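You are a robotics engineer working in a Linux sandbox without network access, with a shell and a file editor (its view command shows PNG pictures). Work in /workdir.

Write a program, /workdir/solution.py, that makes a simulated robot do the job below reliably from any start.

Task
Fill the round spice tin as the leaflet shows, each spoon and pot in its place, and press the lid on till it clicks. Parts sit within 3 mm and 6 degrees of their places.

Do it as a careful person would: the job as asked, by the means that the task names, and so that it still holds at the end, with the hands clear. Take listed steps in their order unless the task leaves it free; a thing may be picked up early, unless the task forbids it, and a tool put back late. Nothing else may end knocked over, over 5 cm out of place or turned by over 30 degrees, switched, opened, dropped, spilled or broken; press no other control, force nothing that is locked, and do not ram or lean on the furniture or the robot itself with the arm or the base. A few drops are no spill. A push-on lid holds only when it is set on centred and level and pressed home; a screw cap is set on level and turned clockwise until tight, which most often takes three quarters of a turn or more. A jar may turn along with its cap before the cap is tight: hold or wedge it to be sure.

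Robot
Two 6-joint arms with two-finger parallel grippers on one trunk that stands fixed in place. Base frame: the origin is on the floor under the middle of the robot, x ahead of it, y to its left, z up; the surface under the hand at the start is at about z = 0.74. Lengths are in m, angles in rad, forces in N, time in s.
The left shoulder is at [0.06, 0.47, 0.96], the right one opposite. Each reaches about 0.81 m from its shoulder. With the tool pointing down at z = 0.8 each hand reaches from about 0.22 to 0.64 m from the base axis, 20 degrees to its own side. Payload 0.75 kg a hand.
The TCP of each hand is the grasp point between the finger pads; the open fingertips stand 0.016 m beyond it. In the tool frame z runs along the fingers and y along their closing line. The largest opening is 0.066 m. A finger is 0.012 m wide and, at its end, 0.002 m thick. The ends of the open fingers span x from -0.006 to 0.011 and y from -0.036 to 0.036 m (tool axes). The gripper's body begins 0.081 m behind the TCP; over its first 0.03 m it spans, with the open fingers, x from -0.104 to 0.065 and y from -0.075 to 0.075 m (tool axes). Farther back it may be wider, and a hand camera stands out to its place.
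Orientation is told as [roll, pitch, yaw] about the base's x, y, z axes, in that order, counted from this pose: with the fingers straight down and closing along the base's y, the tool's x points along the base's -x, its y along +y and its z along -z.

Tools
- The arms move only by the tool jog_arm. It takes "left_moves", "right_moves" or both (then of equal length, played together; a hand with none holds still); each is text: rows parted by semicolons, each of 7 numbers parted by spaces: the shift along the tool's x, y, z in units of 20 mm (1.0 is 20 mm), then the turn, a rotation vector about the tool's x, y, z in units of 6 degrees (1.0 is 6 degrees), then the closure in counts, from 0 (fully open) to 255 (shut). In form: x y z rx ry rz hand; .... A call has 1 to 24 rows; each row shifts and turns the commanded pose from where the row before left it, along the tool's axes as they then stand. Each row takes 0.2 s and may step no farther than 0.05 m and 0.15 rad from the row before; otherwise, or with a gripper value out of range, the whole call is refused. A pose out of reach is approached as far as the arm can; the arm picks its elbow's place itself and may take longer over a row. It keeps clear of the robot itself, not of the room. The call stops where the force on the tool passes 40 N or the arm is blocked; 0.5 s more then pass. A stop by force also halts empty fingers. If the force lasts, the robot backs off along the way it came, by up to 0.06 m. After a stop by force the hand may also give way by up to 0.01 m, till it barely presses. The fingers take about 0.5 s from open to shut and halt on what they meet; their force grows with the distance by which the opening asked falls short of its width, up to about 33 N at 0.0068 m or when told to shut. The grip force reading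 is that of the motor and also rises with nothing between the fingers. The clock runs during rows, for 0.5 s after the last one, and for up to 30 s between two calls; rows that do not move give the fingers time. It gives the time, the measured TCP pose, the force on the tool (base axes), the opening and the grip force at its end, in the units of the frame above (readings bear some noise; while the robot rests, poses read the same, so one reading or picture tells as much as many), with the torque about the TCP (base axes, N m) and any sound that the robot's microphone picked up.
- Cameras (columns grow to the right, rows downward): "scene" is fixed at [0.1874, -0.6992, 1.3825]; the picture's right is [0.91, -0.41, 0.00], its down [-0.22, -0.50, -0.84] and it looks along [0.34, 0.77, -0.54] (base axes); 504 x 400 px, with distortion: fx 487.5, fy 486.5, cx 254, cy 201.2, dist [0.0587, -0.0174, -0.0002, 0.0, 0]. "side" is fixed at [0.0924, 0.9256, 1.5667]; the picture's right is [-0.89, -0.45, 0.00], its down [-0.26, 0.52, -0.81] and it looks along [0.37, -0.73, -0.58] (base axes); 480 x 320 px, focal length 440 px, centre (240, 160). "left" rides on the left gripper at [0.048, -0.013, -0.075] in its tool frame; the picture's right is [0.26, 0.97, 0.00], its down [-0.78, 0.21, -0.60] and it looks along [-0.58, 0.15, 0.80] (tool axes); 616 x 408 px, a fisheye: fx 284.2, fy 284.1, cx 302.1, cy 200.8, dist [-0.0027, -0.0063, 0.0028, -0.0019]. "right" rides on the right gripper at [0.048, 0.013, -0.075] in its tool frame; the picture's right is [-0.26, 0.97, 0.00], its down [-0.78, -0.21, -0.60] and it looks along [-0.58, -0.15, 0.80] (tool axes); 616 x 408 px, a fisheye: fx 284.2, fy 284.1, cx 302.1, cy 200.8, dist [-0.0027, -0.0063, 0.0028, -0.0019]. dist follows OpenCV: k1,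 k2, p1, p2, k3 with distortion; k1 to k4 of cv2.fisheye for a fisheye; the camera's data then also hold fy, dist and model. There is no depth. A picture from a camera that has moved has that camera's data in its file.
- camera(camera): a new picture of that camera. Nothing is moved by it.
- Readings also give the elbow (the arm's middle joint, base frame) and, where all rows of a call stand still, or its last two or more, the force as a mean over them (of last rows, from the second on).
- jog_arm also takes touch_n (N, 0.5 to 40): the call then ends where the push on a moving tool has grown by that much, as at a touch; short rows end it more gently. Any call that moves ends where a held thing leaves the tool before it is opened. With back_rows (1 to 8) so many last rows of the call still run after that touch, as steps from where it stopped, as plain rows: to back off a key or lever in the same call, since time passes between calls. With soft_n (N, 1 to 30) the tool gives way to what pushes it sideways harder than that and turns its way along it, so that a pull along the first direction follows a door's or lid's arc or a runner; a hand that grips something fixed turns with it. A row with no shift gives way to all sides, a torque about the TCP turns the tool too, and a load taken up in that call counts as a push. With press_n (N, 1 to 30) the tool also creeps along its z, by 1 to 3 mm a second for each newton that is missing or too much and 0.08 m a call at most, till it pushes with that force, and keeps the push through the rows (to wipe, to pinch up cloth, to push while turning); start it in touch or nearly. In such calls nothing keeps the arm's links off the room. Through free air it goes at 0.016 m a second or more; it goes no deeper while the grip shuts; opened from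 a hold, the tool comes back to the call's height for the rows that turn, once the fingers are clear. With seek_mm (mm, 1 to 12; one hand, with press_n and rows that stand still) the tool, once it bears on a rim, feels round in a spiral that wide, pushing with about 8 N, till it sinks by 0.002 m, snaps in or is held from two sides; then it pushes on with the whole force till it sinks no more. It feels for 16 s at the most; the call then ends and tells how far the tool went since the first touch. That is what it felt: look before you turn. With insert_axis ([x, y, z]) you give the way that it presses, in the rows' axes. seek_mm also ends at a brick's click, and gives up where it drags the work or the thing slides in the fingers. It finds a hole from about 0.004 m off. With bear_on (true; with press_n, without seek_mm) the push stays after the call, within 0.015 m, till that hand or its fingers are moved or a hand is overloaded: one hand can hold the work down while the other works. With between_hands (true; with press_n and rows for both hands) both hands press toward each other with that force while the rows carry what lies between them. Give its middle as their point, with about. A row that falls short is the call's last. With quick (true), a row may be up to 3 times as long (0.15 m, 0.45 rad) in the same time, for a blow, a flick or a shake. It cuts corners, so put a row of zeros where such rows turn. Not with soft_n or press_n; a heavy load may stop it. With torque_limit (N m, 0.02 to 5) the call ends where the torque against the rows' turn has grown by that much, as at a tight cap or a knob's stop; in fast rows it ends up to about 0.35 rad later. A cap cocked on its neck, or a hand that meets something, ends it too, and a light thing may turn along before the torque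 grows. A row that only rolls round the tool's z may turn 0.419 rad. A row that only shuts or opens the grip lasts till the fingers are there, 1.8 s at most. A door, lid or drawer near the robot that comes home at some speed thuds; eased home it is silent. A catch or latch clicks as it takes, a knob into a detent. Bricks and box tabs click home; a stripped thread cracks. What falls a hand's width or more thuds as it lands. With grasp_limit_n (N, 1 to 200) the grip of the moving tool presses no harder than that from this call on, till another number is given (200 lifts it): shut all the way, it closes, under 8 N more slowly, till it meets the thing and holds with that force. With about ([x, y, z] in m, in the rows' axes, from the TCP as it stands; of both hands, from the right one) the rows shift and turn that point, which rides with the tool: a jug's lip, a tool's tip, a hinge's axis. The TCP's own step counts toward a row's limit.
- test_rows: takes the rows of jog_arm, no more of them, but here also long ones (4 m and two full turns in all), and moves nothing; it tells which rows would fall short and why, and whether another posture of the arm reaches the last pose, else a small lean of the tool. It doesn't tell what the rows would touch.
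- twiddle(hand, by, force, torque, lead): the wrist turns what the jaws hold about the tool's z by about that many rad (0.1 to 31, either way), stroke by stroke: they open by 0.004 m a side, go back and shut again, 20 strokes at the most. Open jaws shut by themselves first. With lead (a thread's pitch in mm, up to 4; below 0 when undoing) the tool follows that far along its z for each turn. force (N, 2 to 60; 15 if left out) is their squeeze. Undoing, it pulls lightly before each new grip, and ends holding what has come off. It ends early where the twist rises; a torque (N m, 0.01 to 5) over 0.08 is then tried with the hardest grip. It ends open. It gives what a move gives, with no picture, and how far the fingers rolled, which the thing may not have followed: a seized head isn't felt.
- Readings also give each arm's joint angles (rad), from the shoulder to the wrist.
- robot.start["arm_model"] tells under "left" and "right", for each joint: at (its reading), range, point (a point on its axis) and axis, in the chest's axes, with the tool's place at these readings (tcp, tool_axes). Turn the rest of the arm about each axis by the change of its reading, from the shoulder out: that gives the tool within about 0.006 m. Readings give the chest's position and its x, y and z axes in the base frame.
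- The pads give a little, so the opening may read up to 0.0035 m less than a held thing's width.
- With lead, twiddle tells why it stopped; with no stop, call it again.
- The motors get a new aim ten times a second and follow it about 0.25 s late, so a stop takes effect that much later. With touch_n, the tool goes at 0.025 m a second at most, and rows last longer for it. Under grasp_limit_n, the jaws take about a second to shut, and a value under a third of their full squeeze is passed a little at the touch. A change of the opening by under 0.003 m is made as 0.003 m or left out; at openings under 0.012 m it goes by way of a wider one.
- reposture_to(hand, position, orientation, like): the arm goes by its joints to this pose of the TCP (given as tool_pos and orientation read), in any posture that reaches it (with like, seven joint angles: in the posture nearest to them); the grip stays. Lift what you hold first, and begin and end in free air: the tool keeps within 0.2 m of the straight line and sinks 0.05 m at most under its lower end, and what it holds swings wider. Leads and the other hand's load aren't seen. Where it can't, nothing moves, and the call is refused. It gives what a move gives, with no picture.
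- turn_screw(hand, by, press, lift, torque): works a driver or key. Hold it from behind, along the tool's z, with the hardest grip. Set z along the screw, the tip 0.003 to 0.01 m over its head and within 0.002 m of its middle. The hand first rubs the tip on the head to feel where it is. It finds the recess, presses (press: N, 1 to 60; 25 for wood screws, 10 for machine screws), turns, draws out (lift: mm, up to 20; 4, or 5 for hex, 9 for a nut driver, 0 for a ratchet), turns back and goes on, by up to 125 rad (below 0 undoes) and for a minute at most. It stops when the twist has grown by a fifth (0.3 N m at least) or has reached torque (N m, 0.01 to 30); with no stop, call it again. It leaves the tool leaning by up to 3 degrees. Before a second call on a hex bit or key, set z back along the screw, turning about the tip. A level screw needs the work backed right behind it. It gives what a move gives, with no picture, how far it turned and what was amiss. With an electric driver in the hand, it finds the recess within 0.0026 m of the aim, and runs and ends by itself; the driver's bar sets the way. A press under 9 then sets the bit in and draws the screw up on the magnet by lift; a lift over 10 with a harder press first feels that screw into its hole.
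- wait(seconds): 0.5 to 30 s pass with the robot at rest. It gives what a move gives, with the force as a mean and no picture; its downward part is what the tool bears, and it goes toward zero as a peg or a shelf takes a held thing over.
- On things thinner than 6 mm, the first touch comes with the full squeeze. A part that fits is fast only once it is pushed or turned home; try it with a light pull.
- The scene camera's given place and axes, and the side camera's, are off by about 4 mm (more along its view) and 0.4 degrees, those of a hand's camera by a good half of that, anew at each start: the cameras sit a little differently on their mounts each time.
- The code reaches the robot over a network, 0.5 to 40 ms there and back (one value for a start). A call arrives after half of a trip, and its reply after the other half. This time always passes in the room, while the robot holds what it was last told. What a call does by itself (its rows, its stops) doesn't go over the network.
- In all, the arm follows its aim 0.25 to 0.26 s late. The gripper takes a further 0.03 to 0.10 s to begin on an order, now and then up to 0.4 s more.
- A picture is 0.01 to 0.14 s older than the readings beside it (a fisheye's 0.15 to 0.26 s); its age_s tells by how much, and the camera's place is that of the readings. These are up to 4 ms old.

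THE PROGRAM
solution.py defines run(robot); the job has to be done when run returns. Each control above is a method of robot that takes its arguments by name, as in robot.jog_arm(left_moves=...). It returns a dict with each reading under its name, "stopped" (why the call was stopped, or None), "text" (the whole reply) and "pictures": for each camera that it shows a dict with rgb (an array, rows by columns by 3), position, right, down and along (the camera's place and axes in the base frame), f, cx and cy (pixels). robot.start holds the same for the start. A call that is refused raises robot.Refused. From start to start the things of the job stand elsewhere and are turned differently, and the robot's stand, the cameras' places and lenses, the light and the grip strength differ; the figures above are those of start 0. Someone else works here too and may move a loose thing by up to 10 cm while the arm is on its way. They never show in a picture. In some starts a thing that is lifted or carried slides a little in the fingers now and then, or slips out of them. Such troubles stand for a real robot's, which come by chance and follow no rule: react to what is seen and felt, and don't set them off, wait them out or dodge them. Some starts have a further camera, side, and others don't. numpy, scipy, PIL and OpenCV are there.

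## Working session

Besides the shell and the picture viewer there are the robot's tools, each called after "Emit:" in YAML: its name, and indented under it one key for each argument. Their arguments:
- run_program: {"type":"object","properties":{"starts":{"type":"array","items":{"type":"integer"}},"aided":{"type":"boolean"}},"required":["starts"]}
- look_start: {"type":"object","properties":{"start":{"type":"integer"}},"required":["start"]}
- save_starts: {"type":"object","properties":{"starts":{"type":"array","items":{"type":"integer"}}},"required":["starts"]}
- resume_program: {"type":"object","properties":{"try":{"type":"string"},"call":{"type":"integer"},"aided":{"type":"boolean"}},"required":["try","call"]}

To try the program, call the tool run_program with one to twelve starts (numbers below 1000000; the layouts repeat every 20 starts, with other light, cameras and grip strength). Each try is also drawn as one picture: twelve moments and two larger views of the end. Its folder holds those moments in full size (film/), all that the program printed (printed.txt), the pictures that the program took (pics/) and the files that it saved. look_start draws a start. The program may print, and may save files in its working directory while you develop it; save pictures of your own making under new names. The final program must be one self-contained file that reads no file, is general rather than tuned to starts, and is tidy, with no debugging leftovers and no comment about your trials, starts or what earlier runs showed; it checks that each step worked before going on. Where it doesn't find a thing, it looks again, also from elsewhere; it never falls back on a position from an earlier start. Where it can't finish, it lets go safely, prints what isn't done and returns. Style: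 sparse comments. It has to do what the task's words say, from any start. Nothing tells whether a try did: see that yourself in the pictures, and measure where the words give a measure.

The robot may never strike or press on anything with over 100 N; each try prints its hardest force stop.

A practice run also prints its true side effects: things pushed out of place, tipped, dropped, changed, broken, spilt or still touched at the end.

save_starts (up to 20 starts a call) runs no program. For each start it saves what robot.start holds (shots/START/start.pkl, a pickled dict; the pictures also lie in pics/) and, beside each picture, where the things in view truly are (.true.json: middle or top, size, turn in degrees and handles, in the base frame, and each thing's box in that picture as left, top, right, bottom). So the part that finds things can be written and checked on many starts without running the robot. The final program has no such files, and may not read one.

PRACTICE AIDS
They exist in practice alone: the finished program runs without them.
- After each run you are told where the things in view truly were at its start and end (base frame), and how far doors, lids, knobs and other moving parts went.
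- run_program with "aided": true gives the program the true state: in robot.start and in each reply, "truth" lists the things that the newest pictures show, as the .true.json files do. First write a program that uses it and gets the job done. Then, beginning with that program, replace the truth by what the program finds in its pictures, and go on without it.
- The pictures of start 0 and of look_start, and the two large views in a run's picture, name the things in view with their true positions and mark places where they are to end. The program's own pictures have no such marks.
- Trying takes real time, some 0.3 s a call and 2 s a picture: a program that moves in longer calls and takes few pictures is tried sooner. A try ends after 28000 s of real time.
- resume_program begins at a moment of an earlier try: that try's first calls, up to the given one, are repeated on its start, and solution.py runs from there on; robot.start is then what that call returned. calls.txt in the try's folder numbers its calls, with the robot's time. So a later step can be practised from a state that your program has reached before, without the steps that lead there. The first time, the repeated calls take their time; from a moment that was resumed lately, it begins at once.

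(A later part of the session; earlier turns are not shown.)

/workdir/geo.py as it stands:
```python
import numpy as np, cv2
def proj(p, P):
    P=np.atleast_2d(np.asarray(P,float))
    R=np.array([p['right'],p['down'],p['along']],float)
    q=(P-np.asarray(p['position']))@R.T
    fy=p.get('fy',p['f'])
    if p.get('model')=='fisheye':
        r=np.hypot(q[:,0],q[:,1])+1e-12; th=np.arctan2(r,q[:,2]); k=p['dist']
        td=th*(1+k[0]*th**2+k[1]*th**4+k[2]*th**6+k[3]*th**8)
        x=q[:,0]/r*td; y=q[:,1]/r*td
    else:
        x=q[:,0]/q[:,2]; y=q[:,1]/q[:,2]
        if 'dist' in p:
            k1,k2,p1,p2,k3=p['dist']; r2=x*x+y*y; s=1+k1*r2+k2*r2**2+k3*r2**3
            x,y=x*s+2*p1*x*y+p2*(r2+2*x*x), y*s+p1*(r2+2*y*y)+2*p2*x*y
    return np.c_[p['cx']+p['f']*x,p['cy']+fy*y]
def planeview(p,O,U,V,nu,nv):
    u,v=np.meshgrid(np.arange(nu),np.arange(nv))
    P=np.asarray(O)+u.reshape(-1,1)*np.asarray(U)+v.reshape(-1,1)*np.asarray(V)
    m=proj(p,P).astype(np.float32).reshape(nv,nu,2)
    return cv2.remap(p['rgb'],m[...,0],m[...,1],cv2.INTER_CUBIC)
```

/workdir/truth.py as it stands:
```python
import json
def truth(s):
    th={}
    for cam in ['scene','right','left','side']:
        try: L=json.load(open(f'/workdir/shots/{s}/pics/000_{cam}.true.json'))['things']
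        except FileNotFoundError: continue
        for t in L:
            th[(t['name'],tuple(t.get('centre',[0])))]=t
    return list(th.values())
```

```bash
cd /workdir; cat >> geo.py <<'E'
def rays(p,uv):
    uv=np.atleast_2d(np.asarray(uv,float))
    x=(uv[:,0]-p['cx'])/p['f']; y=(uv[:,1]-p['cy'])/p.get('fy',p['f'])
    if p.get('model')=='fisheye':
        td=np.hypot(x,y)+1e-12; th=td.copy(); k=p['dist']
        for _ in range(6): th=td/(1+k[0]*th**2+k[1]*th**4+k[2]*th**6+k[3]*th**8)
        q=np.c_[x/td*np.sin(th),y/td*np.sin(th),np.cos(th)]
    else:
        if 'dist' in p:
            k1,k2,p1,p2,k3=p['dist']; x0,y0=x,y
            for _ in range(8):
                r2=x*x+y*y; s=1+k1*r2+k2*r2**2+k3*r2**3; x=x0/s; y=y0/s
        q=np.c_[x,y,np.ones_like(x)]; q/=np.linalg.norm(q,axis=1)[:,None]
    return q@np.array([p['right'],p['down'],p['along']],float)
def onplane(p,uv,z):
    d=rays(p,uv); o=np.asarray(p['position'])
    return o+d*((z-o[2])/d[:,2])[:,None]
E
python3 -c "
import pickle, numpy as np
from geo import *
np.set_printoptions(precision=4,suppress=True)
st=pickle.load(open('shots/0/start.pkl','rb'))
p=st['pictures']['scene']
a=onplane(p,[[964/3,541/3],[1300/3,830/3]],0.74); print(a)
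for z in [0.9,0.95,1.0]: print(onplane(p,[[1143/3,224/3]],z))
# top views with truth
from truth import *
ims=[]
for s in [0,1,4,9]:
  st=pickle.load(open(f'shots/{s}/start.pkl','rb'))
  t=[t for t in truth(s) if t['name']=='spice tin'][0]
  row=[]
  for cam in ['scene','right']:
    c=t['centre']
    im=planeview(st['pictures'][cam],[c[0]+0.125,c[1]+0.125,0.755],[0,-0.0005,0],[-0.0005,0,0],500,500)[...,::-1].copy()
    cv2.circle(im,(250,250),200,(0,255,0),1); cv2.circle(im,(250,250),2,(0,255,0),1)
    cv2.putText(im,str(t['yaw']),(5,25),0,0.8,(0,255,255),2)
    row.append(im)
  ims.append(np.vstack(row))
cv2.imwrite('v/a.png',np.hstack(ims))
"
```

```text
[[ 0.7917  0.2317  0.74  ]
 [ 0.8    -0.1786  0.74  ]]
[[1.1273 0.4743 0.9   ]]
[[1.0299 0.3527 0.95  ]]
[[0.9325 0.2311 1.    ]]
```

View /workdir/v/a.png

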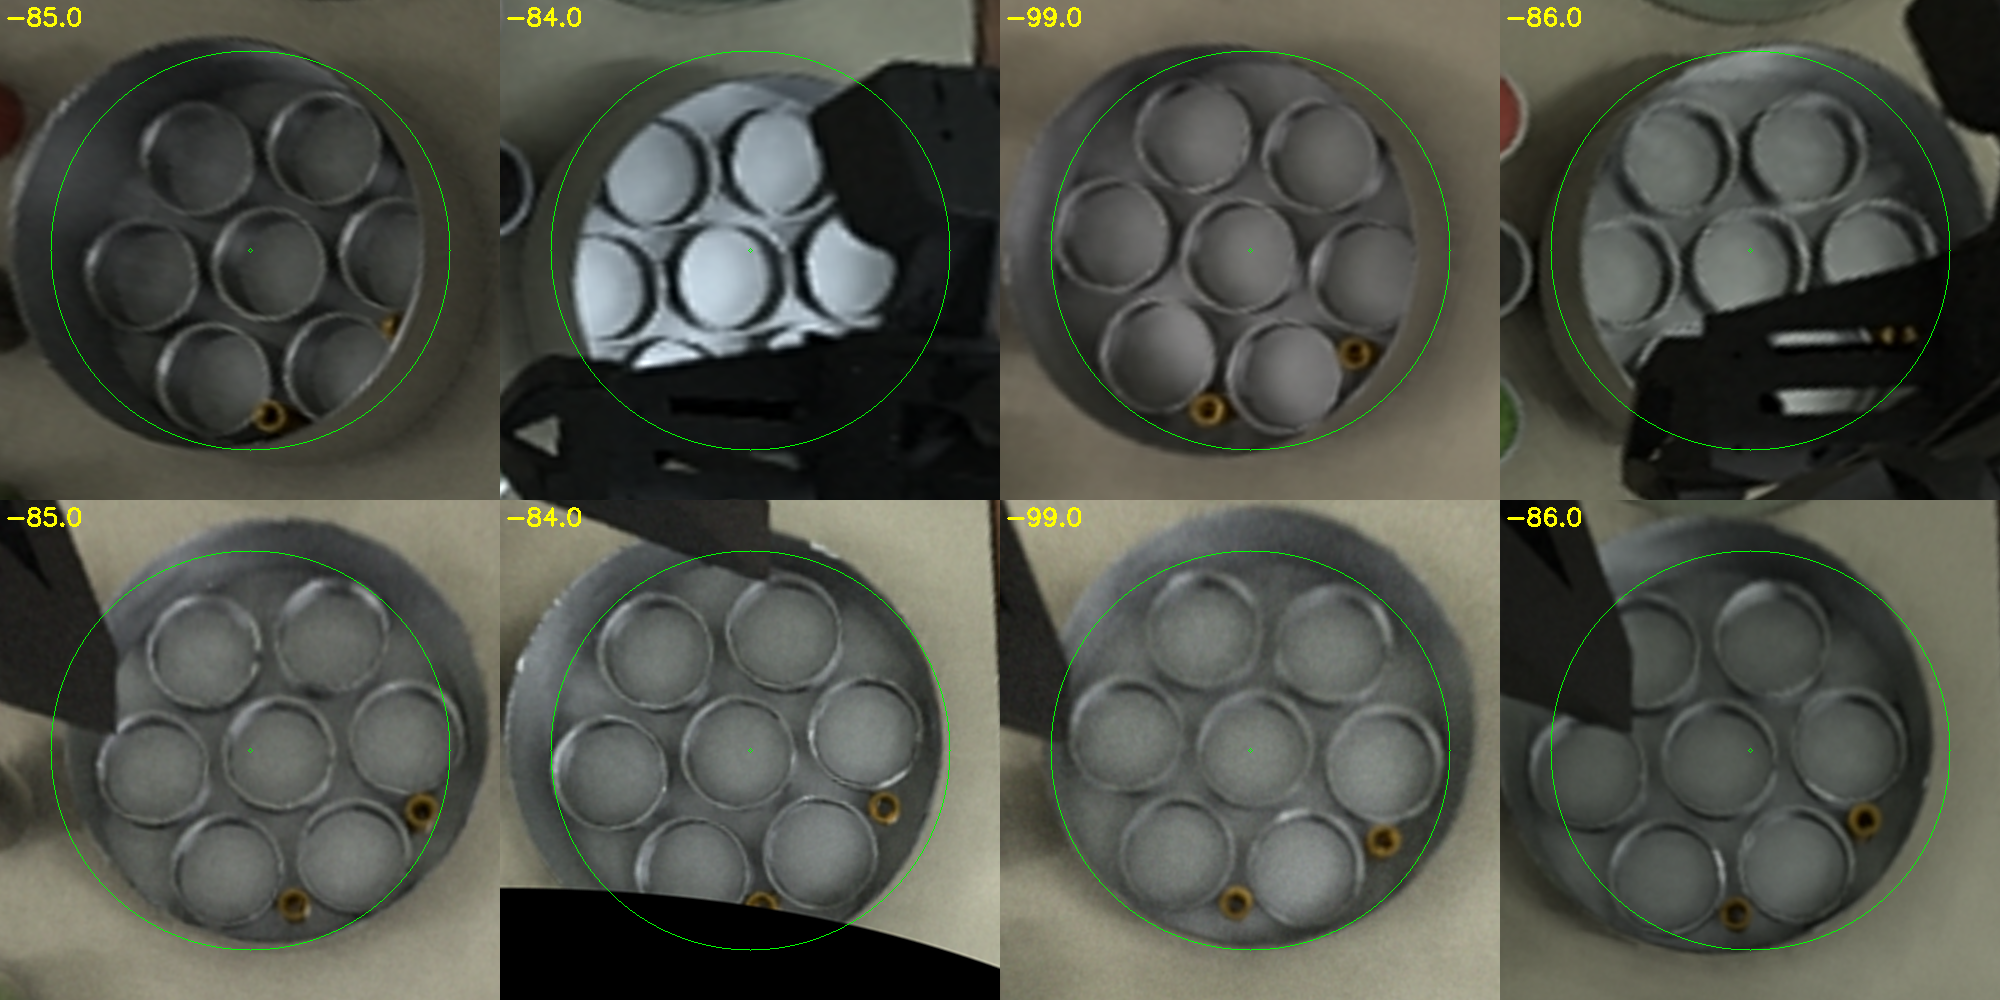

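```bash
cd /workdir; cat > ex_base.py <<'E'
import numpy as np, pickle
from scipy.spatial.transform import Rotation as Rot
R0=np.diag([-1.,1,-1])
def rv(v): return Rot.from_rotvec(v).as_matrix()
def lg(R): return Rot.from_matrix(R).as_rotvec()
def pose(yaw,tilt,roll=0):
    return Rot.from_euler('ZY',[yaw,-tilt],degrees=True).as_matrix()@R0@rv([0,0,np.radians(roll)])
LOG=[]
class Arm:
    def __init__(s,robot,h):
        s.r=robot; s.h=h; s.read(robot.start); s.cp=s.p.copy(); s.cR=s.R.copy(); s.g=0
    def read(s,r):
        s.last=r
        s.p=np.array(r[s.h+'_tool_pos']); s.R=Rot.from_euler('xyz',r[s.h+'_orientation']).as_matrix()@R0
    def rows(s,p,R,step=0.03,turn=0.1,n=1):
        w=lg(s.cR.T@R); d=p-s.cp
        n=int(max(n,np.ceil(np.linalg.norm(d)/step),np.ceil(np.linalg.norm(w)/turn)))
        out=[]; Rc=s.cR
        for i in range(n):
            out.append(np.r_[Rc.T@d/n/0.02,w/n/np.radians(6)]); Rc=Rc@rv(w/n)
        return out
    def send(s,rows,tag='',**kw):
        t=';'.join(' '.join('%.4f'%x for x in r)+' %d'%s.g for r in rows)
        r=s.r.jog_arm(**{s.h+'_moves':t},**kw); s.read(r)
        return r
    def go(s,p,R=None,tag='',step=0.03,n=1,**kw):
        p=np.array(p,float); R=s.cR if R is None else R
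        rows=s.rows(p,R,step=step,n=n)
        for i in range(0,len(rows),24): r=s.send(rows[i:i+24],**kw)
        s.cp=p; s.cR=R
        print(tag,s.h,'t=%.1f'%r['time'],'cmd',p.round(4),'err mm',((s.p-p)*1000).round(1),'deg',np.degrees(lg(s.R@R.T)).round(2),'F',r[s.h+'_force'],r['stopped'],list(r.get('pictures',{})))
        LOG.append(dict(tag=tag,h=s.h,cp=p,cR=R,r=dict(r)))
        return r
    def shot(s,tag,cam=None):
        r=s.r.camera(camera=cam or s.h); LOG.append(dict(tag=tag,h=s.h,cp=s.cp,cR=s.cR,r=dict(r),arm=dict(s.last))); return r
def save(): pickle.dump(LOG,open('log.pkl','wb'))
E
cat > ex1.py <<'E'
def run(robot):
    LOG.append(dict(tag='start',r=dict(robot.start)))
    L=Arm(robot,'left'); R=Arm(robot,'right')
    try:
        for i in range(3): r=R.go(R.cp,tag='zero')
        print(r['text']); print({k:type(v) for k,v in r.items()})
        R.go([0.36,-0.12,0.92],pose(0,0),'above'); r=R.shot('tin92')
        print(r['text']); print({k:type(v) for k,v in r.items()})
        for i in range(2): R.go(R.cp,tag='zero')
        for i in range(6): R.go(R.cp+[0.001,0,0],tag='x+1')
        for i in range(6): R.go(R.cp-[0.001,0,0],tag='x-1')
        for i in range(6): R.go(R.cp-[0,0,0.001],tag='z-1')
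        for i in range(6): R.go(R.cp+[0,0,0.001],tag='z+1')
        for i in range(6): R.go(R.cp+[0,0.001,0],tag='y+1')
        for i in range(6): R.go(R.cp-[0,0.001,0],tag='y-1')
        R.go([0.42,-0.12,0.84],pose(0,0),'low'); R.shot('tin84')
        R.go([0.345,-0.12,0.82],pose(0,0),'low'); R.shot('sock82')
        R.go([0.385,-0.19,0.82],pose(0,0),'low'); R.shot('sock82b')
        R.go([0.5,-0.15,0.92],pose(0,20),'up'); R.shot('lid')
        R.go([0.66,-0.134,0.85],pose(25,35),'lid'); R.shot('lid2')
        R.go([0.76,-0.15,0.87],pose(15,60),'leaf'); R.shot('leaf')
        R.go([0.76,-0.15,0.86],pose(15,45),'leaf'); R.shot('leaf2')
        R.go([0.40,-0.25,1.0],pose(0,0),'back')
        L.go([0.42,0.09,0.93],pose(0,0),'pots'); L.shot('pots')
        L.go([0.60,0.13,0.90],pose(-25,35),'spoons'); L.shot('spoons')
        L.go([0.625,0.125,0.83],pose(-5,40),'spoons'); L.shot('spoons2'); L.shot('sc','scene')
        L.go([0.62,0.12,0.93],pose(-25,35),'up')
        L.go([0.80,0.10,0.95],pose(-20,60),'leaf'); L.shot('leaf3')
        L.go([0.42,0.15,1.0],pose(0,0),'back')
        for g in [60,120,200,255]:
            L.g=g; L.go(L.cp,tag='grip',n=3); print(L.last['left_opening'],L.last['left_gripper_force']); L.shot('g%d'%g)
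    finally: save()
E
cat ex_base.py ex1.py > solution.py
```

```text
(no output)
```

Emit:
run_program:
  starts: [0]
  aided: true

```text
start 0: the program ran to its end; ended at 60 s after 77 calls; force stops 0; side effects: none; picture: runs/003_start0/film.png
truly, at the start (base frame, m): spice tin middle [0.422, -0.116, 0.762], turned -85.0 degrees; salt pot middle [0.403, 0.117, 0.767], turned 82.0 degrees; chilli pot middle [0.502, 0.047, 0.767], turned 90.0 degrees; turmeric pot middle [0.304, 0.123, 0.767], turned 108.0 degrees; cardamom pot middle [0.294, 0.043, 0.767], turned 87.0 degrees; cumin pot middle [0.556, 0.143, 0.767], turned 91.0 degrees; pepper pot middle [0.403, 0.04, 0.767], turned 110.0 degrees; coriander pot middle [0.486, 0.147, 0.767], turned 85.0 degrees; spice spoon middle [0.65, 0.121, 0.779], turned -86.0 degrees; spice spoon middle [0.655, 0.051, 0.779], turned -86.0 degrees; spice tin lid middle [0.668, -0.134, 0.772], turned 91.0 degrees; mister pump middle [0.409, 0.215, 0.817], turned -90.0 degrees; mister cap middle [0.33, 0.225, 0.765], turned 90.0 degrees; spray button middle [0.33, 0.288, 0.756], turned -90.0 degrees; mister bottle middle [0.39, 0.362, 0.81], turned -90.0 degrees; mister collar middle [0.41, 0.28, 0.76], turned 90.0 degrees
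truly, at the end (base frame, m): spice tin middle [0.422, -0.116, 0.762], turned -85.0 degrees; salt pot middle [0.403, 0.117, 0.767], turned 82.0 degrees; chilli pot middle [0.502, 0.047, 0.767], turned 90.0 degrees; turmeric pot middle [0.304, 0.123, 0.767], turned 108.0 degrees; cardamom pot middle [0.294, 0.043, 0.767], turned 87.0 degrees; cumin pot middle [0.556, 0.143, 0.767], turned 91.0 degrees; pepper pot middle [0.403, 0.04, 0.767], turned 110.0 degrees; coriander pot middle [0.486, 0.147, 0.767], turned 85.0 degrees; spice spoon middle [0.65, 0.121, 0.779], turned -86.0 degrees; spice spoon middle [0.655, 0.051, 0.779], turned -86.0 degrees; spice tin lid middle [0.668, -0.134, 0.772], turned 91.0 degrees; kulfi cone middle [0.426, -0.319, 0.764], turned -90.0 degrees; cone lid middle [0.317, -0.33, 0.75], turned 90.0 degrees; cone rest middle [0.425, -0.355, 0.746], turned -90.0 degrees; kulfi cone middle [0.426, -0.391, 0.764], turned -90.0 degrees; mister pump middle [0.409, 0.215, 0.817], turned -90.0 degrees

y-1 right t=29.1 cmd [ 0.36  -0.118  0.92 ] err mm [0.6 2.  2.4] deg [ 0.11 -0.11  0.11] F [3.1, 3.5, 3.1] None []
y-1 right t=29.8 cmd [ 0.36  -0.119  0.92 ] err mm [0.2 2.1 1.6] deg [-0.11 -0.    0.11] F [3.5, 5.1, 3.2] None []
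y-1 right t=30.5 cmd [ 0.36 -0.12  0.92] err mm [0.2 3.  1.5] deg [-0.11 -0.    0.11] F [2.6, 4.9, 1.8] None []
low right t=31.8 cmd [ 0.42 -0.12  0.84] err mm [-3.5  0.8  2.8] deg [-0.29  0.23  0.12] F [-7.3, -6.6, 0.9] None []
low right t=32.9 cmd [ 0.345 -0.12   0.82 ] err mm [  1.7  -0.9 -10.2] deg [-1.21  0.91  0.24] F [6.0, 7.7, -2.4] None []
low right t=34.1 cmd [ 0.385 -0.19   0.82 ] err mm [-3.1  0.1 -8.6] deg [-0.8   1.03  0.12] F [8.2, 7.5, -1.8] None []
up right t=35.9 cmd [ 0.5  -0.15  0.92] err mm [-2.4 -1.6  1.4] deg [0.27 0.4  0.1 ] F [-5.0, -3.3, -1.2] None []
lid right t=37.6 cmd [ 0.66  -0.134  0.85 ] err mm [-6.2  0.3  1.5] deg [ 0.01  0.76 -0.19] F [-13.7, -8.6, 1.5] None []
leaf right t=39.1 cmd [ 0.76 -0.15  0.87] err mm [-2.2  1.4  0. ] deg [ 0.33  0.93 -0.02] F [-13.9, -8.7, 3.7] None []
leaf right t=39.8 cmd [ 0.76 -0.15  0.86] err mm [-2.5  0.4  7.3] deg [  3.82 -12.83   0.04] F [-15.0, -10.5, 2.5] None []
back right t=43.1 cmd [ 0.4  -0.25  1.  ] err mm [-17.8  -4.  -89.3] deg [  3.56 -13.13   0.13] F [6.6, 4.5, -2.0] None []
pots left t=45.0 cmd [0.42 0.09 0.93] err mm [-5.4  1.5  0.1] deg [ 0.4   0.29 -0.23] F [-9.1, 7.9, -1.1] None []
spoons left t=47.1 cmd [0.6  0.13 0.9 ] err mm [-0.8 -2.3  6.9] deg [-0.46  0.01  0.12] F [3.0, -1.3, 3.0] None []
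spoons left t=48.7 cmd [0.625 0.125 0.83 ] err mm [ 0.6  0.8 -1.7] deg [-0.47  0.22 -0.22] F [-10.1, 8.6, 2.0] None []
up left t=50.0 cmd [0.62 0.12 0.93] err mm [ -3.5  -0.3 -29. ] deg [ 1.32  2.03 -0.04] F [-2.5, 0.9, -5.6] None []
leaf left t=51.4 cmd [0.8  0.1  0.95] err mm [-96.7   7.6 -10.2] deg [ 4.72 12.56 -2.91] F [-5.2, 2.4, 0.2] None []
back left t=54.7 cmd [0.42 0.15 1.  ] err mm [-69.2  20.5  65.3] deg [ 5.6  12.55 -2.7 ] F [6.2, -5.5, 1.2] None []
grip left t=55.8 cmd [0.42 0.15 1.  ] err mm [-71.1  20.3  65.5] deg [ 5.72 12.89 -2.73] F [3.5, -2.8, 0.2] None []
0.05 0.0
grip left t=57.1 cmd [0.42 0.15 1.  ] err mm [-71.   20.4  65.8] deg [ 5.72 12.78 -2.73] F [1.5, -1.3, -1.7] None []
0.0351 0.0
grip left t=58.4 cmd [0.42 0.15 1.  ] err mm [-71.5  20.3  66.1] deg [ 5.6  12.9  -2.72] F [3.5, -4.5, 0.5] None []
0.014 0.1
grip left t=59.7 cmd [0.42 0.15 1.  ] err mm [-71.4  20.5  66.2] deg [ 5.72 12.78 -2.73] F [4.6, -3.9, 0.8] None []
0.0 26.0
```

```bash
cd /workdir/runs/003_start0; ls . pics film; cut -c1-600 printed.txt | head -90; tail -30 calls.txt | cut -c1-200
```

```text
.:
calls.txt
film
film.png
log.pkl
pics
printed.txt
solution.py

film:
00_0s.png
01_5s.png
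02_11s.png
03_16s.png
04_22s.png
05_28s.png
06_39s.png
07_45s.png
08_49s.png
09_55s.png
10_60s.png
11_60s.png

pics:
000_left.json
000_left.png
000_right.json
000_right.png
000_scene.json
000_scene.png
000_side.json
000_side.png
005_right.json
005_right.png
050_right.json
050_right.png
053_right.json
053_right.png
055_right.json
055_right.png
057_right.json
057_right.png
059_right.json
059_right.png
062_right.json
062_right.png
064_right.json
064_right.png
068_left.json
068_left.png
070_left.json
070_left.png
072_left.json
072_left.png
073_scene.json
073_scene.png
076_left.json
076_left.png
080_left.json
080_left.png
082_left.json
082_left.png
084_left.json
084_left.png
087_left.json
087_left.png
zero right t=0.7 cmd [ 0.3199 -0.1523  1.0639] err mm [ 0.3 -0.2  0. ] deg [-0.06 -0.06  0.  ] F [-2.3, -2.4, -3.3] None []
zero right t=1.4 cmd [ 0.3199 -0.1523  1.0639] err mm [ 0.3 -0.1  0.1] deg [-0.06 -0.06  0.  ] F [-2.4, -2.7, -1.7] None []
zero right t=2.1 cmd [ 0.3199 -0.1523  1.0639] err mm [ 0.3 -0.1  0.2] deg [-0.06 -0.06  0.  ] F [-1.2, -1.7, -1.8] None []
time: 2.1
left_tool_pos: [0.3171, 0.1584, 1.0815]
left_orientation: [0.01, 0.009, -0.002]
left_force: [0.0, 1.0, -0.9]
left_mean force: [-0.35, 0.57, -1.21]
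left_ft_torque: [-0.07, -0.08, -0.01]
left_opening: 0.0659
left_gripper_force: 0.0
left_joint angles: [0.881, 0.166, 0.0, 1.288, 0.0, 1.7, 0.88]
left_elbow: [0.1291, 0.3859, 1.2461]
right_tool_pos: [0.3202, -0.1524, 1.0641]
right_orientation: [-0.012, 0.006, 0.002]
right_force: [-1.2, -1.7, -1.8]
right_mean force: [-1.25, -2.47, -2.03]
right_ft_torque: [0.15, -0.06, 0.0]
right_opening: 0.0659
right_gripper_force: 0.0
right_joint angles: [0.887, 0.185, 0.0, 1.319, -0.003, 1.649, 0.883]
right_elbow: [0.132, -0.382, 1.2439]
right joints allow a turn about the tool's z of: [2.094, -3.84]
chest position: [-0.0, -0.0001, 0.9601]
chest axes: [[1.0, 0.0, 0.0], [0.0, 1.0, 0.0], [0.0, 0.0, 1.0]]
{'stopped': <class 'NoneType'>, 'text': <class 'str'>, 'time': <class 'float'>, 'left_tool_pos': <class 'list'>, 'left_orientation': <class 'list'>, 'left_force': <class 'list'>, 'left_mean force': <class 'list'>, 'left_ft_torque': <class 'list'>, 'left_opening': <class 'float'>, 'left_gripper_force': <class 'float'>, 'left_joint angles': <class 'list'>, 'left_elbow': <class 'list'>, 'right_tool_pos': <class 'list'>, 'right_orientation': <class 'list'>, 'right_force': <class 'list'>, 'right_mean force': <class 'list'>, 'right_ft_torque': <class 'list'>, 'right_opening': <class 'float'>, 'right
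above right t=3.8 cmd [ 0.36 -0.12  0.92] err mm [0.4 0.8 7.6] deg [ 0.52 -0.52  0.12] F [1.4, 2.1, 3.3] None []
taken
{'stopped': <class 'NoneType'>, 'text': <class 'str'>, 'taken': <class 'str'>, 'truth': <class 'list'>, 'pictures': <class 'dict'>}
zero right t=4.5 cmd [ 0.36 -0.12  0.92] err mm [0.5 0.6 6.6] deg [ 0.52 -0.52  0.12] F [0.6, 1.7, 3.9] None []
zero right t=5.3 cmd [ 0.36 -0.12  0.92] err mm [0.4 0.5 6.4] deg [ 0.4  -0.52  0.12] F [0.6, 0.8, 2.7] None []
x+1 right t=6.0 cmd [ 0.361 -0.12   0.92 ] err mm [-0.3  0.3  4.7] deg [ 0.29 -0.4   0.12] F [-3.9, -4.0, 0.2] None []
x+1 right t=6.7 cmd [ 0.362 -0.12   0.92 ] err mm [-0.5 -0.6  3.6] deg [ 0.11 -0.17  0.11] F [-7.0, -7.2, -3.4] None []
x+1 right t=7.4 cmd [ 0.363 -0.12   0.92 ] err mm [-1.2 -0.4  3.3] deg [ 0.11 -0.17  0.11] F [-6.7, -7.6, -2.1] None []
x+1 right t=8.1 cmd [ 0.364 -0.12   0.92 ] err mm [-1.2 -0.4  2.9] deg [ 0.11 -0.17  0.11] F [-7.0, -7.9, -1.1] None []
x+1 right t=8.8 cmd [ 0.365 -0.12   0.92 ] err mm [-1.5 -1.   2.9] deg [ 0.11 -0.17  0.11] F [-6.3, -7.2, -1.3] None []
x+1 right t=9.5 cmd [ 0.366 -0.12   0.92 ] err mm [-2.3 -1.   2.6] deg [ 0.   -0.17  0.11] F [-7.4, -7.6, -1.8] None []
x-1 right t=10.2 cmd [ 0.365 -0.12   0.92 ] err mm [-1.2 -0.9  2.7] deg [ 0.11 -0.17  0.11] F [-7.1, -6.8, -1.7] None []
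x-1 right t=10.9 cmd [ 0.364 -0.12   0.92 ] err mm [-0.1 -0.8  2.7] deg [ 0.11 -0.17  0.11] F [-2.4, -4.5, -0.2] None []
x-1 right t=11.6 cmd [ 0.363 -0.12   0.92 ] err mm [ 0.9 -0.7  2.7] deg [ 0.11 -0.17  0.11] F [-1.4, -3.3, -0.3] None []
x-1 right t=12.3 cmd [ 0.362 -0.12   0.92 ] err mm [ 1.8 -0.7  2.7] deg [ 0.11 -0.17  0.11] F [-1.4, -4.1, 0.2] None []
x-1 right t=13.0 cmd [ 0.361 -0.12   0.92 ] err mm [1.5 0.5 2.8] deg [ 0.11 -0.17  0.17] F [3.0, 3.4, 2.7] None []
x-1 right t=13.7 cmd [ 0.36 -0.12  0.92] err mm [2.3 0.5 2.6] deg [ 0.11 -0.11  0.17] F [2.3, 3.2, 3.0] None []
z-1 right t=14.4 cmd [ 0.36  -0.12   0.919] err mm [1.5 0.1 2.1] deg [ 0.   -0.11  0.11] F [3.8, 4.3, 2.8] None []
z-1 right t=15.1 cmd [ 0.36  -0.12   0.918] err mm [1.6 0.3 3. ] deg [ 0.   -0.11  0.11] F [-0.6, 0.2, 1.4] None []
z-1 right t=15.8 cmd [ 0.36  -0.12   0.917] err mm [1.8 0.6 3.9] deg [ 0.11 -0.17  0.11] F [0.6, 0.4, 2.0] None []
z-1 right t=16.5 cmd [ 0.36  -0.12   0.916] err mm [2.2 1.3 4.5] deg [ 0.29 -0.4   0.12] F [3.2, 3.6, 3.2] None []
z-1 right t=17.2 cmd [ 0.36  -0.12   0.915] err mm [2.1 1.3 5.2] deg [ 0.29 -0.4   0.12] F [1.7, 3.0, 3.3] None []
z-1 right t=17.9 cmd [ 0.36  -0.12   0.914] err mm [2.2 1.4 5.8] deg [ 0.29 -0.4   0.12] F [2.2, 2.9, 2.6] None []
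z+1 right t=18.6 cmd [ 0.36  -0.12   0.915] err mm [2.  1.3 4.6] deg [ 0.29 -0.4   0.12] F [2.4, 1.0, 2.2] None []
z+1 right t=19.3 cmd [ 0.36  -0.12   0.916] err mm [1.9 1.3 3.5] deg [ 0.29 -0.29  0.17] F [-0.4, -2.1, 0.7] None []
z+1 right t=20.0 cmd [ 0.36  -0.12   0.917] err mm [1.9 1.3 2.4] deg [ 0.29 -0.29  0.17] F [-0.2, 0.4, 1.3] None []
z+1 right t=20.7 cmd [ 0.36  -0.12   0.918] err mm [1.8 1.3 1.3] deg [ 0.29 -0.29  0.17] F [-1.7, -1.5, -0.4] None []
z+1 right t=21.4 cmd [ 0.36  -0.12   0.919] err mm [1.2 0.6 0.2] deg [ 0.   -0.11  0.23] F [-1.9, -2.1, -1.2] None []
z+1 right t=22.1 cmd [ 0.36 -0.12  0.92] err mm [ 1.1  0.5 -0.7] deg [ 0.   -0.11  0.23] F [-2.8, -3.1, -1.6] None []
y+1 right t=22.8 cmd [ 0.36  -0.119  0.92 ] err mm [ 1.  -0.6 -0.6] deg [ 0.   -0.11  0.23] F [-2.7, -3.8, -1.7] None []
y+1 right t=23.5 cmd [ 0.36  -0.118  0.92 ] err mm [ 0.8 -1.7 -0.5] deg [-0.06 -0.    0.23] F [-5.0, -6.2, -1.6] None []
y+1 right t=24.2 cmd [ 0.36  -0.117  0.92 ] err mm [ 1.7 -1.5  1.7] deg [ 0.11 -0.11  0.11] F [-6.3, -8.1, -2.6] None []
y+1 right t=24.9 cmd [ 0.36  -0.116  0.92 ] err mm [ 0.9 -1.6  2.1] deg [ 0.11 -0.17  0.11] F [-6.0, -8.8, -2.4] None []
y+1 right t=25.6 cmd [ 0.36  -0.115  0.92 ] err mm [ 0.9 -1.8  2.5] deg [ 0.11 -0.17  0.11] F [-7.3, -8.5, -1.1] None []
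y+1 right t=26.3 cmd [ 0.36  -0.114  0.92 ] err mm [ 0.7 -2.   3. ] deg [ 0.11 -0.17  0.11] F [-6.9, -7.5, -2.6] None []
y-1 right t=27.0 cmd [ 0.36  -0.115  0.92 ] err mm [ 0.7 -0.8  3.1] deg [ 0.23 -0.17  0.11] F [-5.5, -7.1, -1.2] None []
y-1 right t=27.7 cmd [ 0.36  -0.116  0.92 ] err mm [0.8 0.3 3.1] deg [ 0.23 -0.17  0.11] F [-4.8, -4.4, -1.1] None []
y-1 right t=28.4 cmd [ 0.36  -0.117  0.92 ] err mm [0.8 1.3 3.1] deg [ 0.23 -0.17  0.11] F [-1.6, -1.2, 1.3] None []
y-1 right t=29.1 cmd [ 0.36  -0.118  0.92 ] err mm [0.6 2.  2.4] deg [ 0.11 -0.11  0.11] F [3.1, 3.5, 3.1] None []
y-1 right t=29.8 cmd [ 0.36  -0.119  0.92 ] err mm [0.2 2.1 1.6] deg [-0.11 -0.    0.11] F [3.5, 5.1, 3.2] None []
y-1 right t=30.5 cmd [ 0.36 -0.12  0.92] err mm [0.2 3.  1.5] deg [-0.11 -0.    0.11] F [2.6, 4.9, 1.8] None []
low right t=31.8 cmd [ 0.42 -0.12  0.84] err mm [-3.5  0.8  2.8] deg [-0.29  0.23  0.12] F [-7.3, -6.6, 0.9] None []
low right t=32.9 cmd [ 0.345 -0.12   0.82 ] err mm [  1.7  -0.9 -10.2] deg [-1.21  0.91  0.24] F [6.0, 7.7, -2.4] None []
low right t=34.1 cmd [ 0.385 -0.19   0.82 ] err mm [-3.1  0.1 -8.6] deg [-0.8   1.03  0.12] F [8.2, 7.5, -1.8] None []
up right t=35.9 cmd [ 0.5  -0.15  0.92] err mm [-2.4 -1.6  1.4] deg [0.27 0.4  0.1 ] F [-5.0, -3.3, -1.2] None []
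lid right t=37.6 cmd [ 0.66  -0.134  0.85 ] err mm [-6.2  0.3  1.5] deg [ 0.01  0.76 -0.19] F [-13.7, -8.6, 1.5] None []
leaf right t=39.1 cmd [ 0.76 -0.15  0.87] err mm [-2.2  1.4  0. ] deg [ 0.33  0.93 -0.02] F [-13.9, -8.7, 3.7] None []
leaf right t=39.8 cmd [ 0.76 -0.15  0.86] err mm [-2.5  0.4  7.3] deg [  3.82 -12.83   0.04] F [-15.0, -10.5, 2.5] None []
back right t=43.1 cmd [ 0.4  -0.25  1.  ] err mm [-17.8  -4.  -89.3] deg [  3.56 -13.13   0.13] F [6.6, 4.5, -2.0] None []
pots left t=45.0 cmd [0.42 0.09 0.93] err mm [-5.4  1.5  0.1] deg [ 0.4   0.29 -0.23] F [-9.1, 7.9, -1.1] None []
spoons left t=47.1 cmd [0.6  0.13 0.9 ] err mm [-0.8 -2.3  6.9] deg [-0.46  0.01  0.12] F [3.0, -1.3, 3.0] None []
spoons left t=48.7 cmd [0.625 0.125 0.83 ] err mm [ 0.6  0.8 -1.7] deg [-0.47  0.22 -0.22] F [-10.1, 8.6, 2.0] None []
up left t=50.0 cmd [0.62 0.12 0.93] err mm [ -3.5  -0.3 -29. ] deg [ 1.32  2.03 -0.04] F [-2.5, 0.9, -5.6] None []
leaf left t=51.4 cmd [0.8  0.1  0.95] err mm [-96.7   7.6 -10.2] deg [ 4.72 12.56 -2.91] F [-5.2, 2.4, 0.2] None []
back left t=54.7 cmd [0.42 0.15 1.  ] err mm [-69.2  20.5  65.3] deg [ 5.6  12.55 -2.7 ] F [6.2, -5.5, 1.2] None []
grip left t=55.8 cmd [0.42 0.15 1.  ] err mm [-71.1  20.3  65.5] deg [ 5.72 12.89 -2.73] F [3.5, -2.8, 0.2] None []
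0.05 0.0
grip left t=57.1 cmd [0.42 0.15 1.  ] err mm [-71.   20.4  65.8] deg [ 5.72 12.78 -2.73] F [1.5, -1.3, -1.7] None []
0.0351 0.0
grip left t=58.4 cmd [0.42 0.15 1.  ] err mm [-71.5  20.3  66.1] deg [ 5.6  12.9  -2.72] F [3.5, -4.5, 0.5] None []
0.014 0.1
grip left t=59.7 cmd [0.42 0.15 1.  ] err mm [-71.4  20.5  66.2] deg [ 5.72 12.78 -2.73] F [4.6, -3.9, 0.8] None []
0.0 26.0
48 34.1 s jog_arm
49 34.1 s camera
50 35.9 s jog_arm
51 35.9 s camera
52 37.6 s jog_arm
53 37.6 s camera
54 39.1 s jog_arm
55 39.1 s camera
56 39.8 s jog_arm
57 39.8 s camera
58 43.1 s jog_arm
59 45.0 s jog_arm
60 45.0 s camera
61 47.1 s jog_arm
62 47.1 s camera
63 48.7 s jog_arm
64 48.7 s camera
65 48.7 s camera
66 50.0 s jog_arm
67 51.4 s jog_arm
68 51.4 s camera
69 54.7 s jog_arm
70 55.8 s jog_arm
71 55.8 s camera
72 57.1 s jog_arm
73 57.1 s camera
74 58.4 s jog_arm
75 58.4 s camera
76 59.7 s jog_arm
77 59.7 s camera
```

```bash
cd /workdir; cat > show.py <<'E'
import cv2, numpy as np
def mont(ims,out,cols=2,s=1.0):
    ims=[cv2.resize(np.ascontiguousarray(i),None,fx=s,fy=s,interpolation=cv2.INTER_CUBIC) if s!=1 else i for i in ims]
    h=max(i.shape[0] for i in ims); w=max(i.shape[1] for i in ims)
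    ims=[np.pad(i,((0,h-i.shape[0]),(0,w-i.shape[1]),(0,0))) for i in ims]
    while len(ims)%cols: ims.append(np.zeros_like(ims[0]))
    cv2.imwrite(out,np.vstack([np.hstack(ims[i:i+cols]) for i in range(0,len(ims),cols)])[...,::-1])
E
python3 -c "
import pickle, numpy as np
from show import *
L=pickle.load(open('runs/003_start0/log.pkl','rb'))
P={e['tag']:list(e['r']['pictures'].values())[0]['rgb'] for e in L if e['r'].get('taken')}
mont([P[k] for k in ['tin92','tin84','sock82','lid2','pots','spoons2']],'v/a.png',2,1.5)
mont([P[k][::-1,::-1] for k in ['leaf','leaf3']],'v/b.png',1,2.5)
for e in L:
    if e['tag'] in('up','leaf') and not e['r'].get('taken'): print(e['tag'],[l for l in e['r']['text'].split('\n') if not l.startswith(('left_','right_','chest')) or 'joint' in l])
"
```

```text
Traceback (most recent call last):
  File "<string>", line 6, in <module>
    mont([P[k] for k in ['tin92','tin84','sock82','lid2','pots','spoons2']],'v/a.png',2,1.5)
          ~^^^
KeyError: 'tin92'
```

View /workdir/v/a.png

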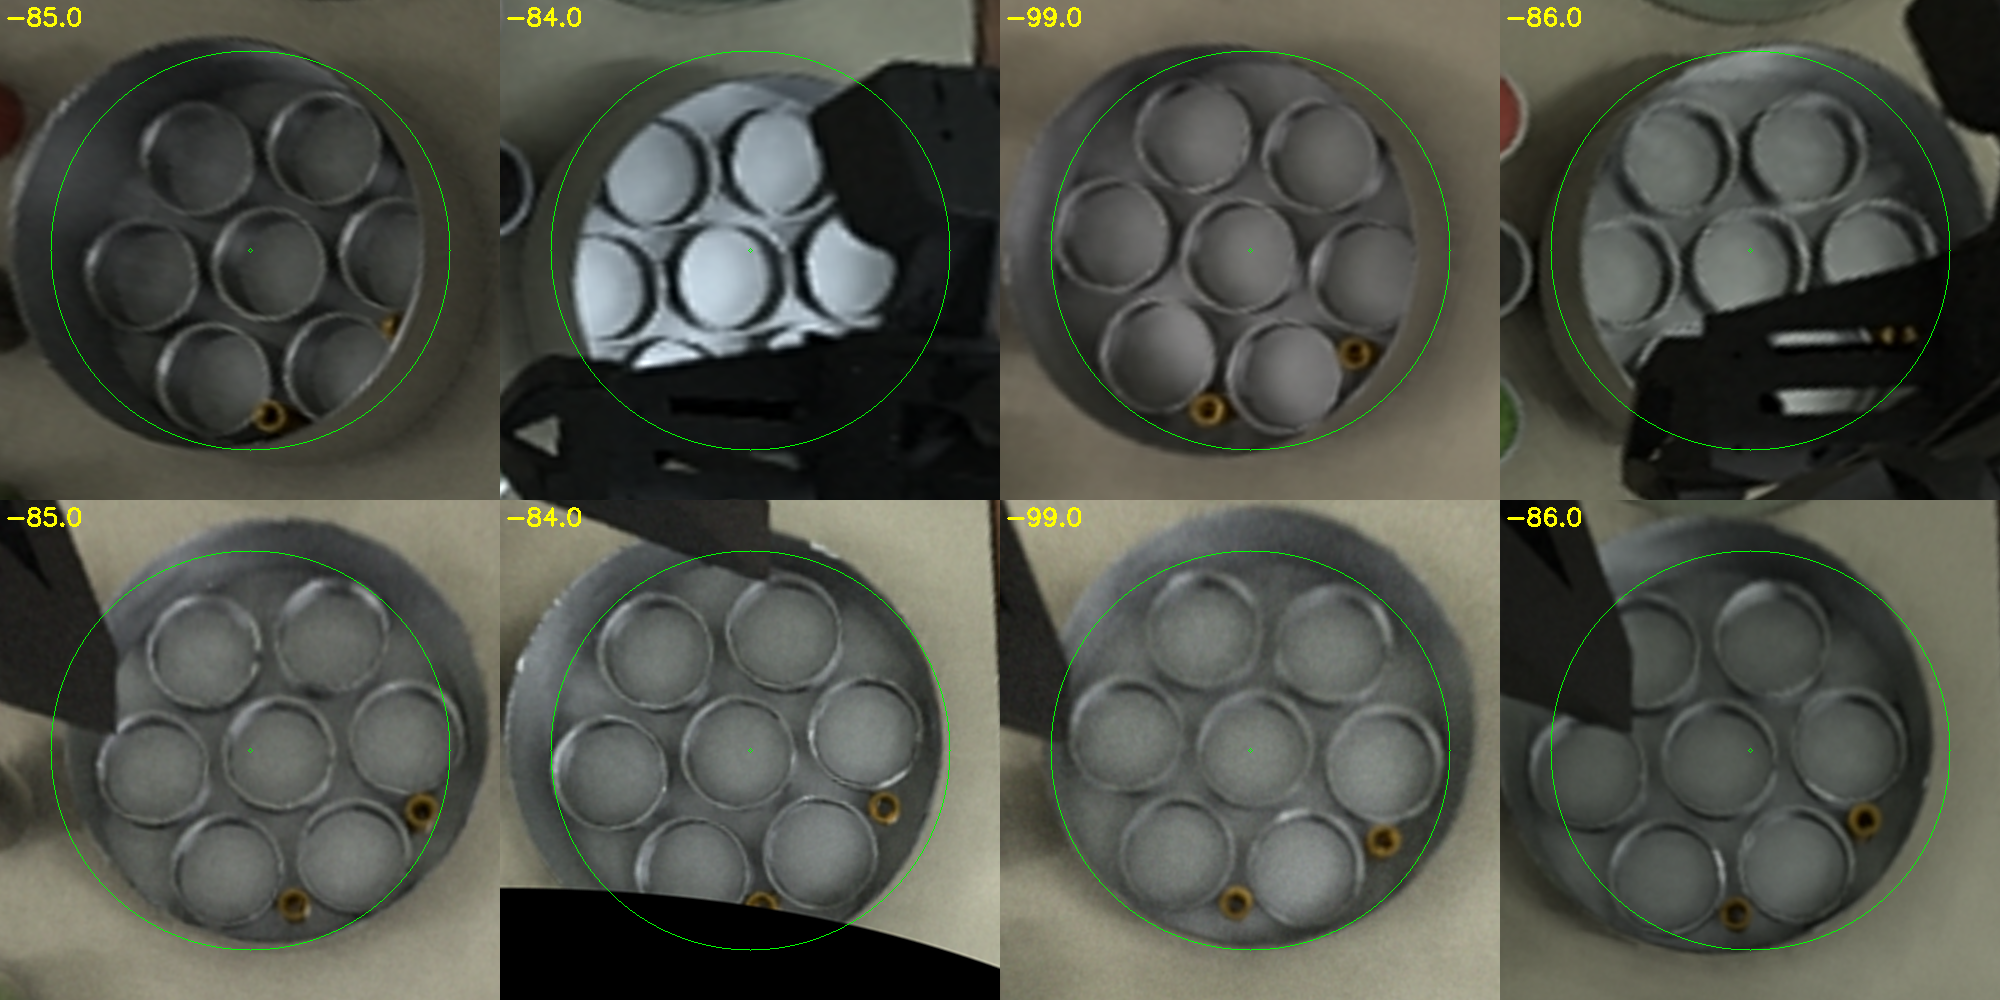

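View /workdir/v/b.png

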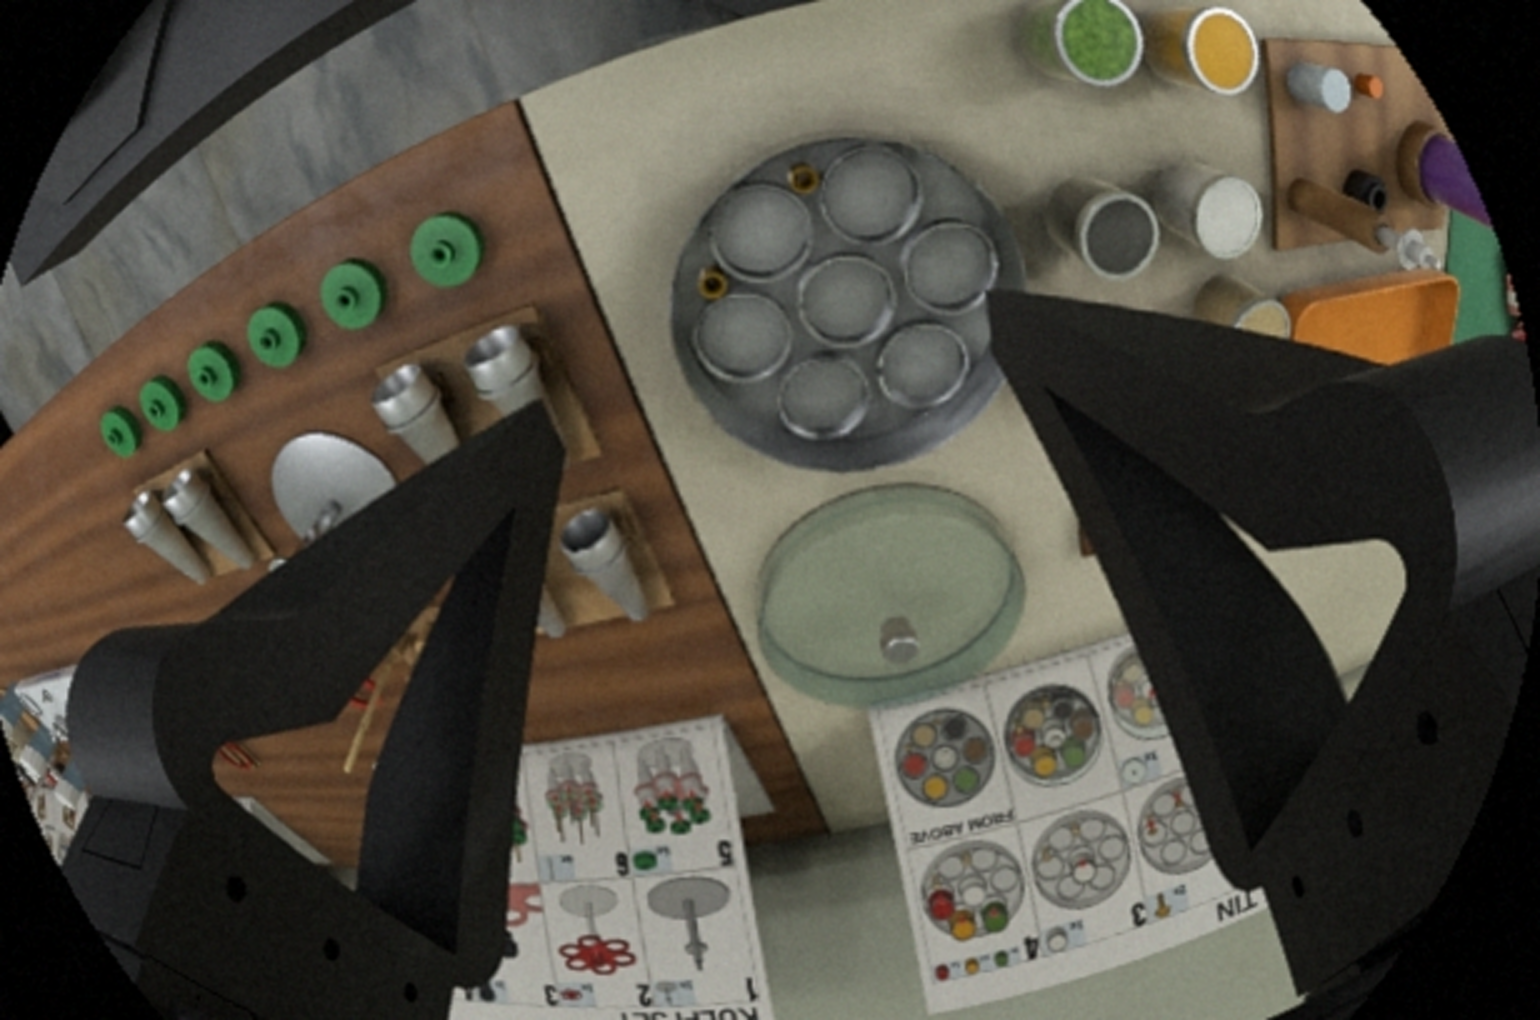

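```bash
cd /workdir; python3 -c "
import pickle, numpy as np
from show import *
L=pickle.load(open('runs/003_start0/log.pkl','rb'))
P={e['tag']:list(e['r']['pictures'].values())[0]['rgb'] for e in L if 'taken' in e['r']}
mont([P[k] for k in ['tin92','tin84','sock82','lid2','pots','spoons2']],'v/a.png',2,1.5)
mont([P[k][::-1,::-1] for k in ['leaf','leaf3']],'v/b.png',1,2.5)
for e in L:
    if e['tag'] in('up','leaf') and 'taken' not in e['r']: print(e['tag'],[l for l in e['r']['text'].split('\n') if not l.startswith(('left_','right_','chest')) or 'joint' in l])
"
```

```text
up ['time: 35.9', 'left_joint angles: [0.88, 0.166, 0.0, 1.288, 0.0, 1.702, 0.88]', 'right_joint angles: [0.709, 0.515, 0.0, 1.333, -0.25, 1.04, 0.806]', "right joints allow a turn about the tool's z of: [2.269, -3.84]"]
leaf ['time: 39.1', 'left_joint angles: [0.88, 0.166, 0.0, 1.288, 0.0, 1.702, 0.88]', 'right_joint angles: [0.478, 1.213, 0.0, 0.483, -0.415, 0.459, 0.497]', "right joints allow a turn about the tool's z of: [2.443, -3.491]"]
leaf ['time: 39.8', 'left_joint angles: [0.88, 0.168, 0.0, 1.288, 0.0, 1.702, 0.88]', 'right_joint angles: [0.476, 1.227, 0.0, 0.456, -0.393, 0.483, 0.469]', 'right hand out of reach, approached as far as the arm can: row 1 (row 1: joint 2 at its end (1 is at the shoulder); short by 0.003 m and 0.07 rad)', "right joints allow a turn about the tool's z of: [2.443, -3.491]"]
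up ['time: 50.0', 'left_joint angles: [0.588, 0.799, 0.0, 0.963, -0.115, 0.82, 0.202]', 'right_joint angles: [0.637, 0.077, 0.0, 2.018, -0.113, 0.836, 0.703]', "left joints allow a turn about the tool's z of: [3.142, -2.793]"]
leaf ['time: 51.4', 'left_joint angles: [0.539, 1.159, 0.0, 0.241, -0.122, 0.939, 0.171]', 'left hand out of reach, approached as far as the arm can: row 4 (row 4: the arm is stretched; short by 0.019 m and 0.035 rad)', 'right_joint angles: [0.637, 0.075, 0.0, 2.019, -0.113, 0.836, 0.703]', "left joints allow a turn about the tool's z of: [3.142, -2.793]"]
```

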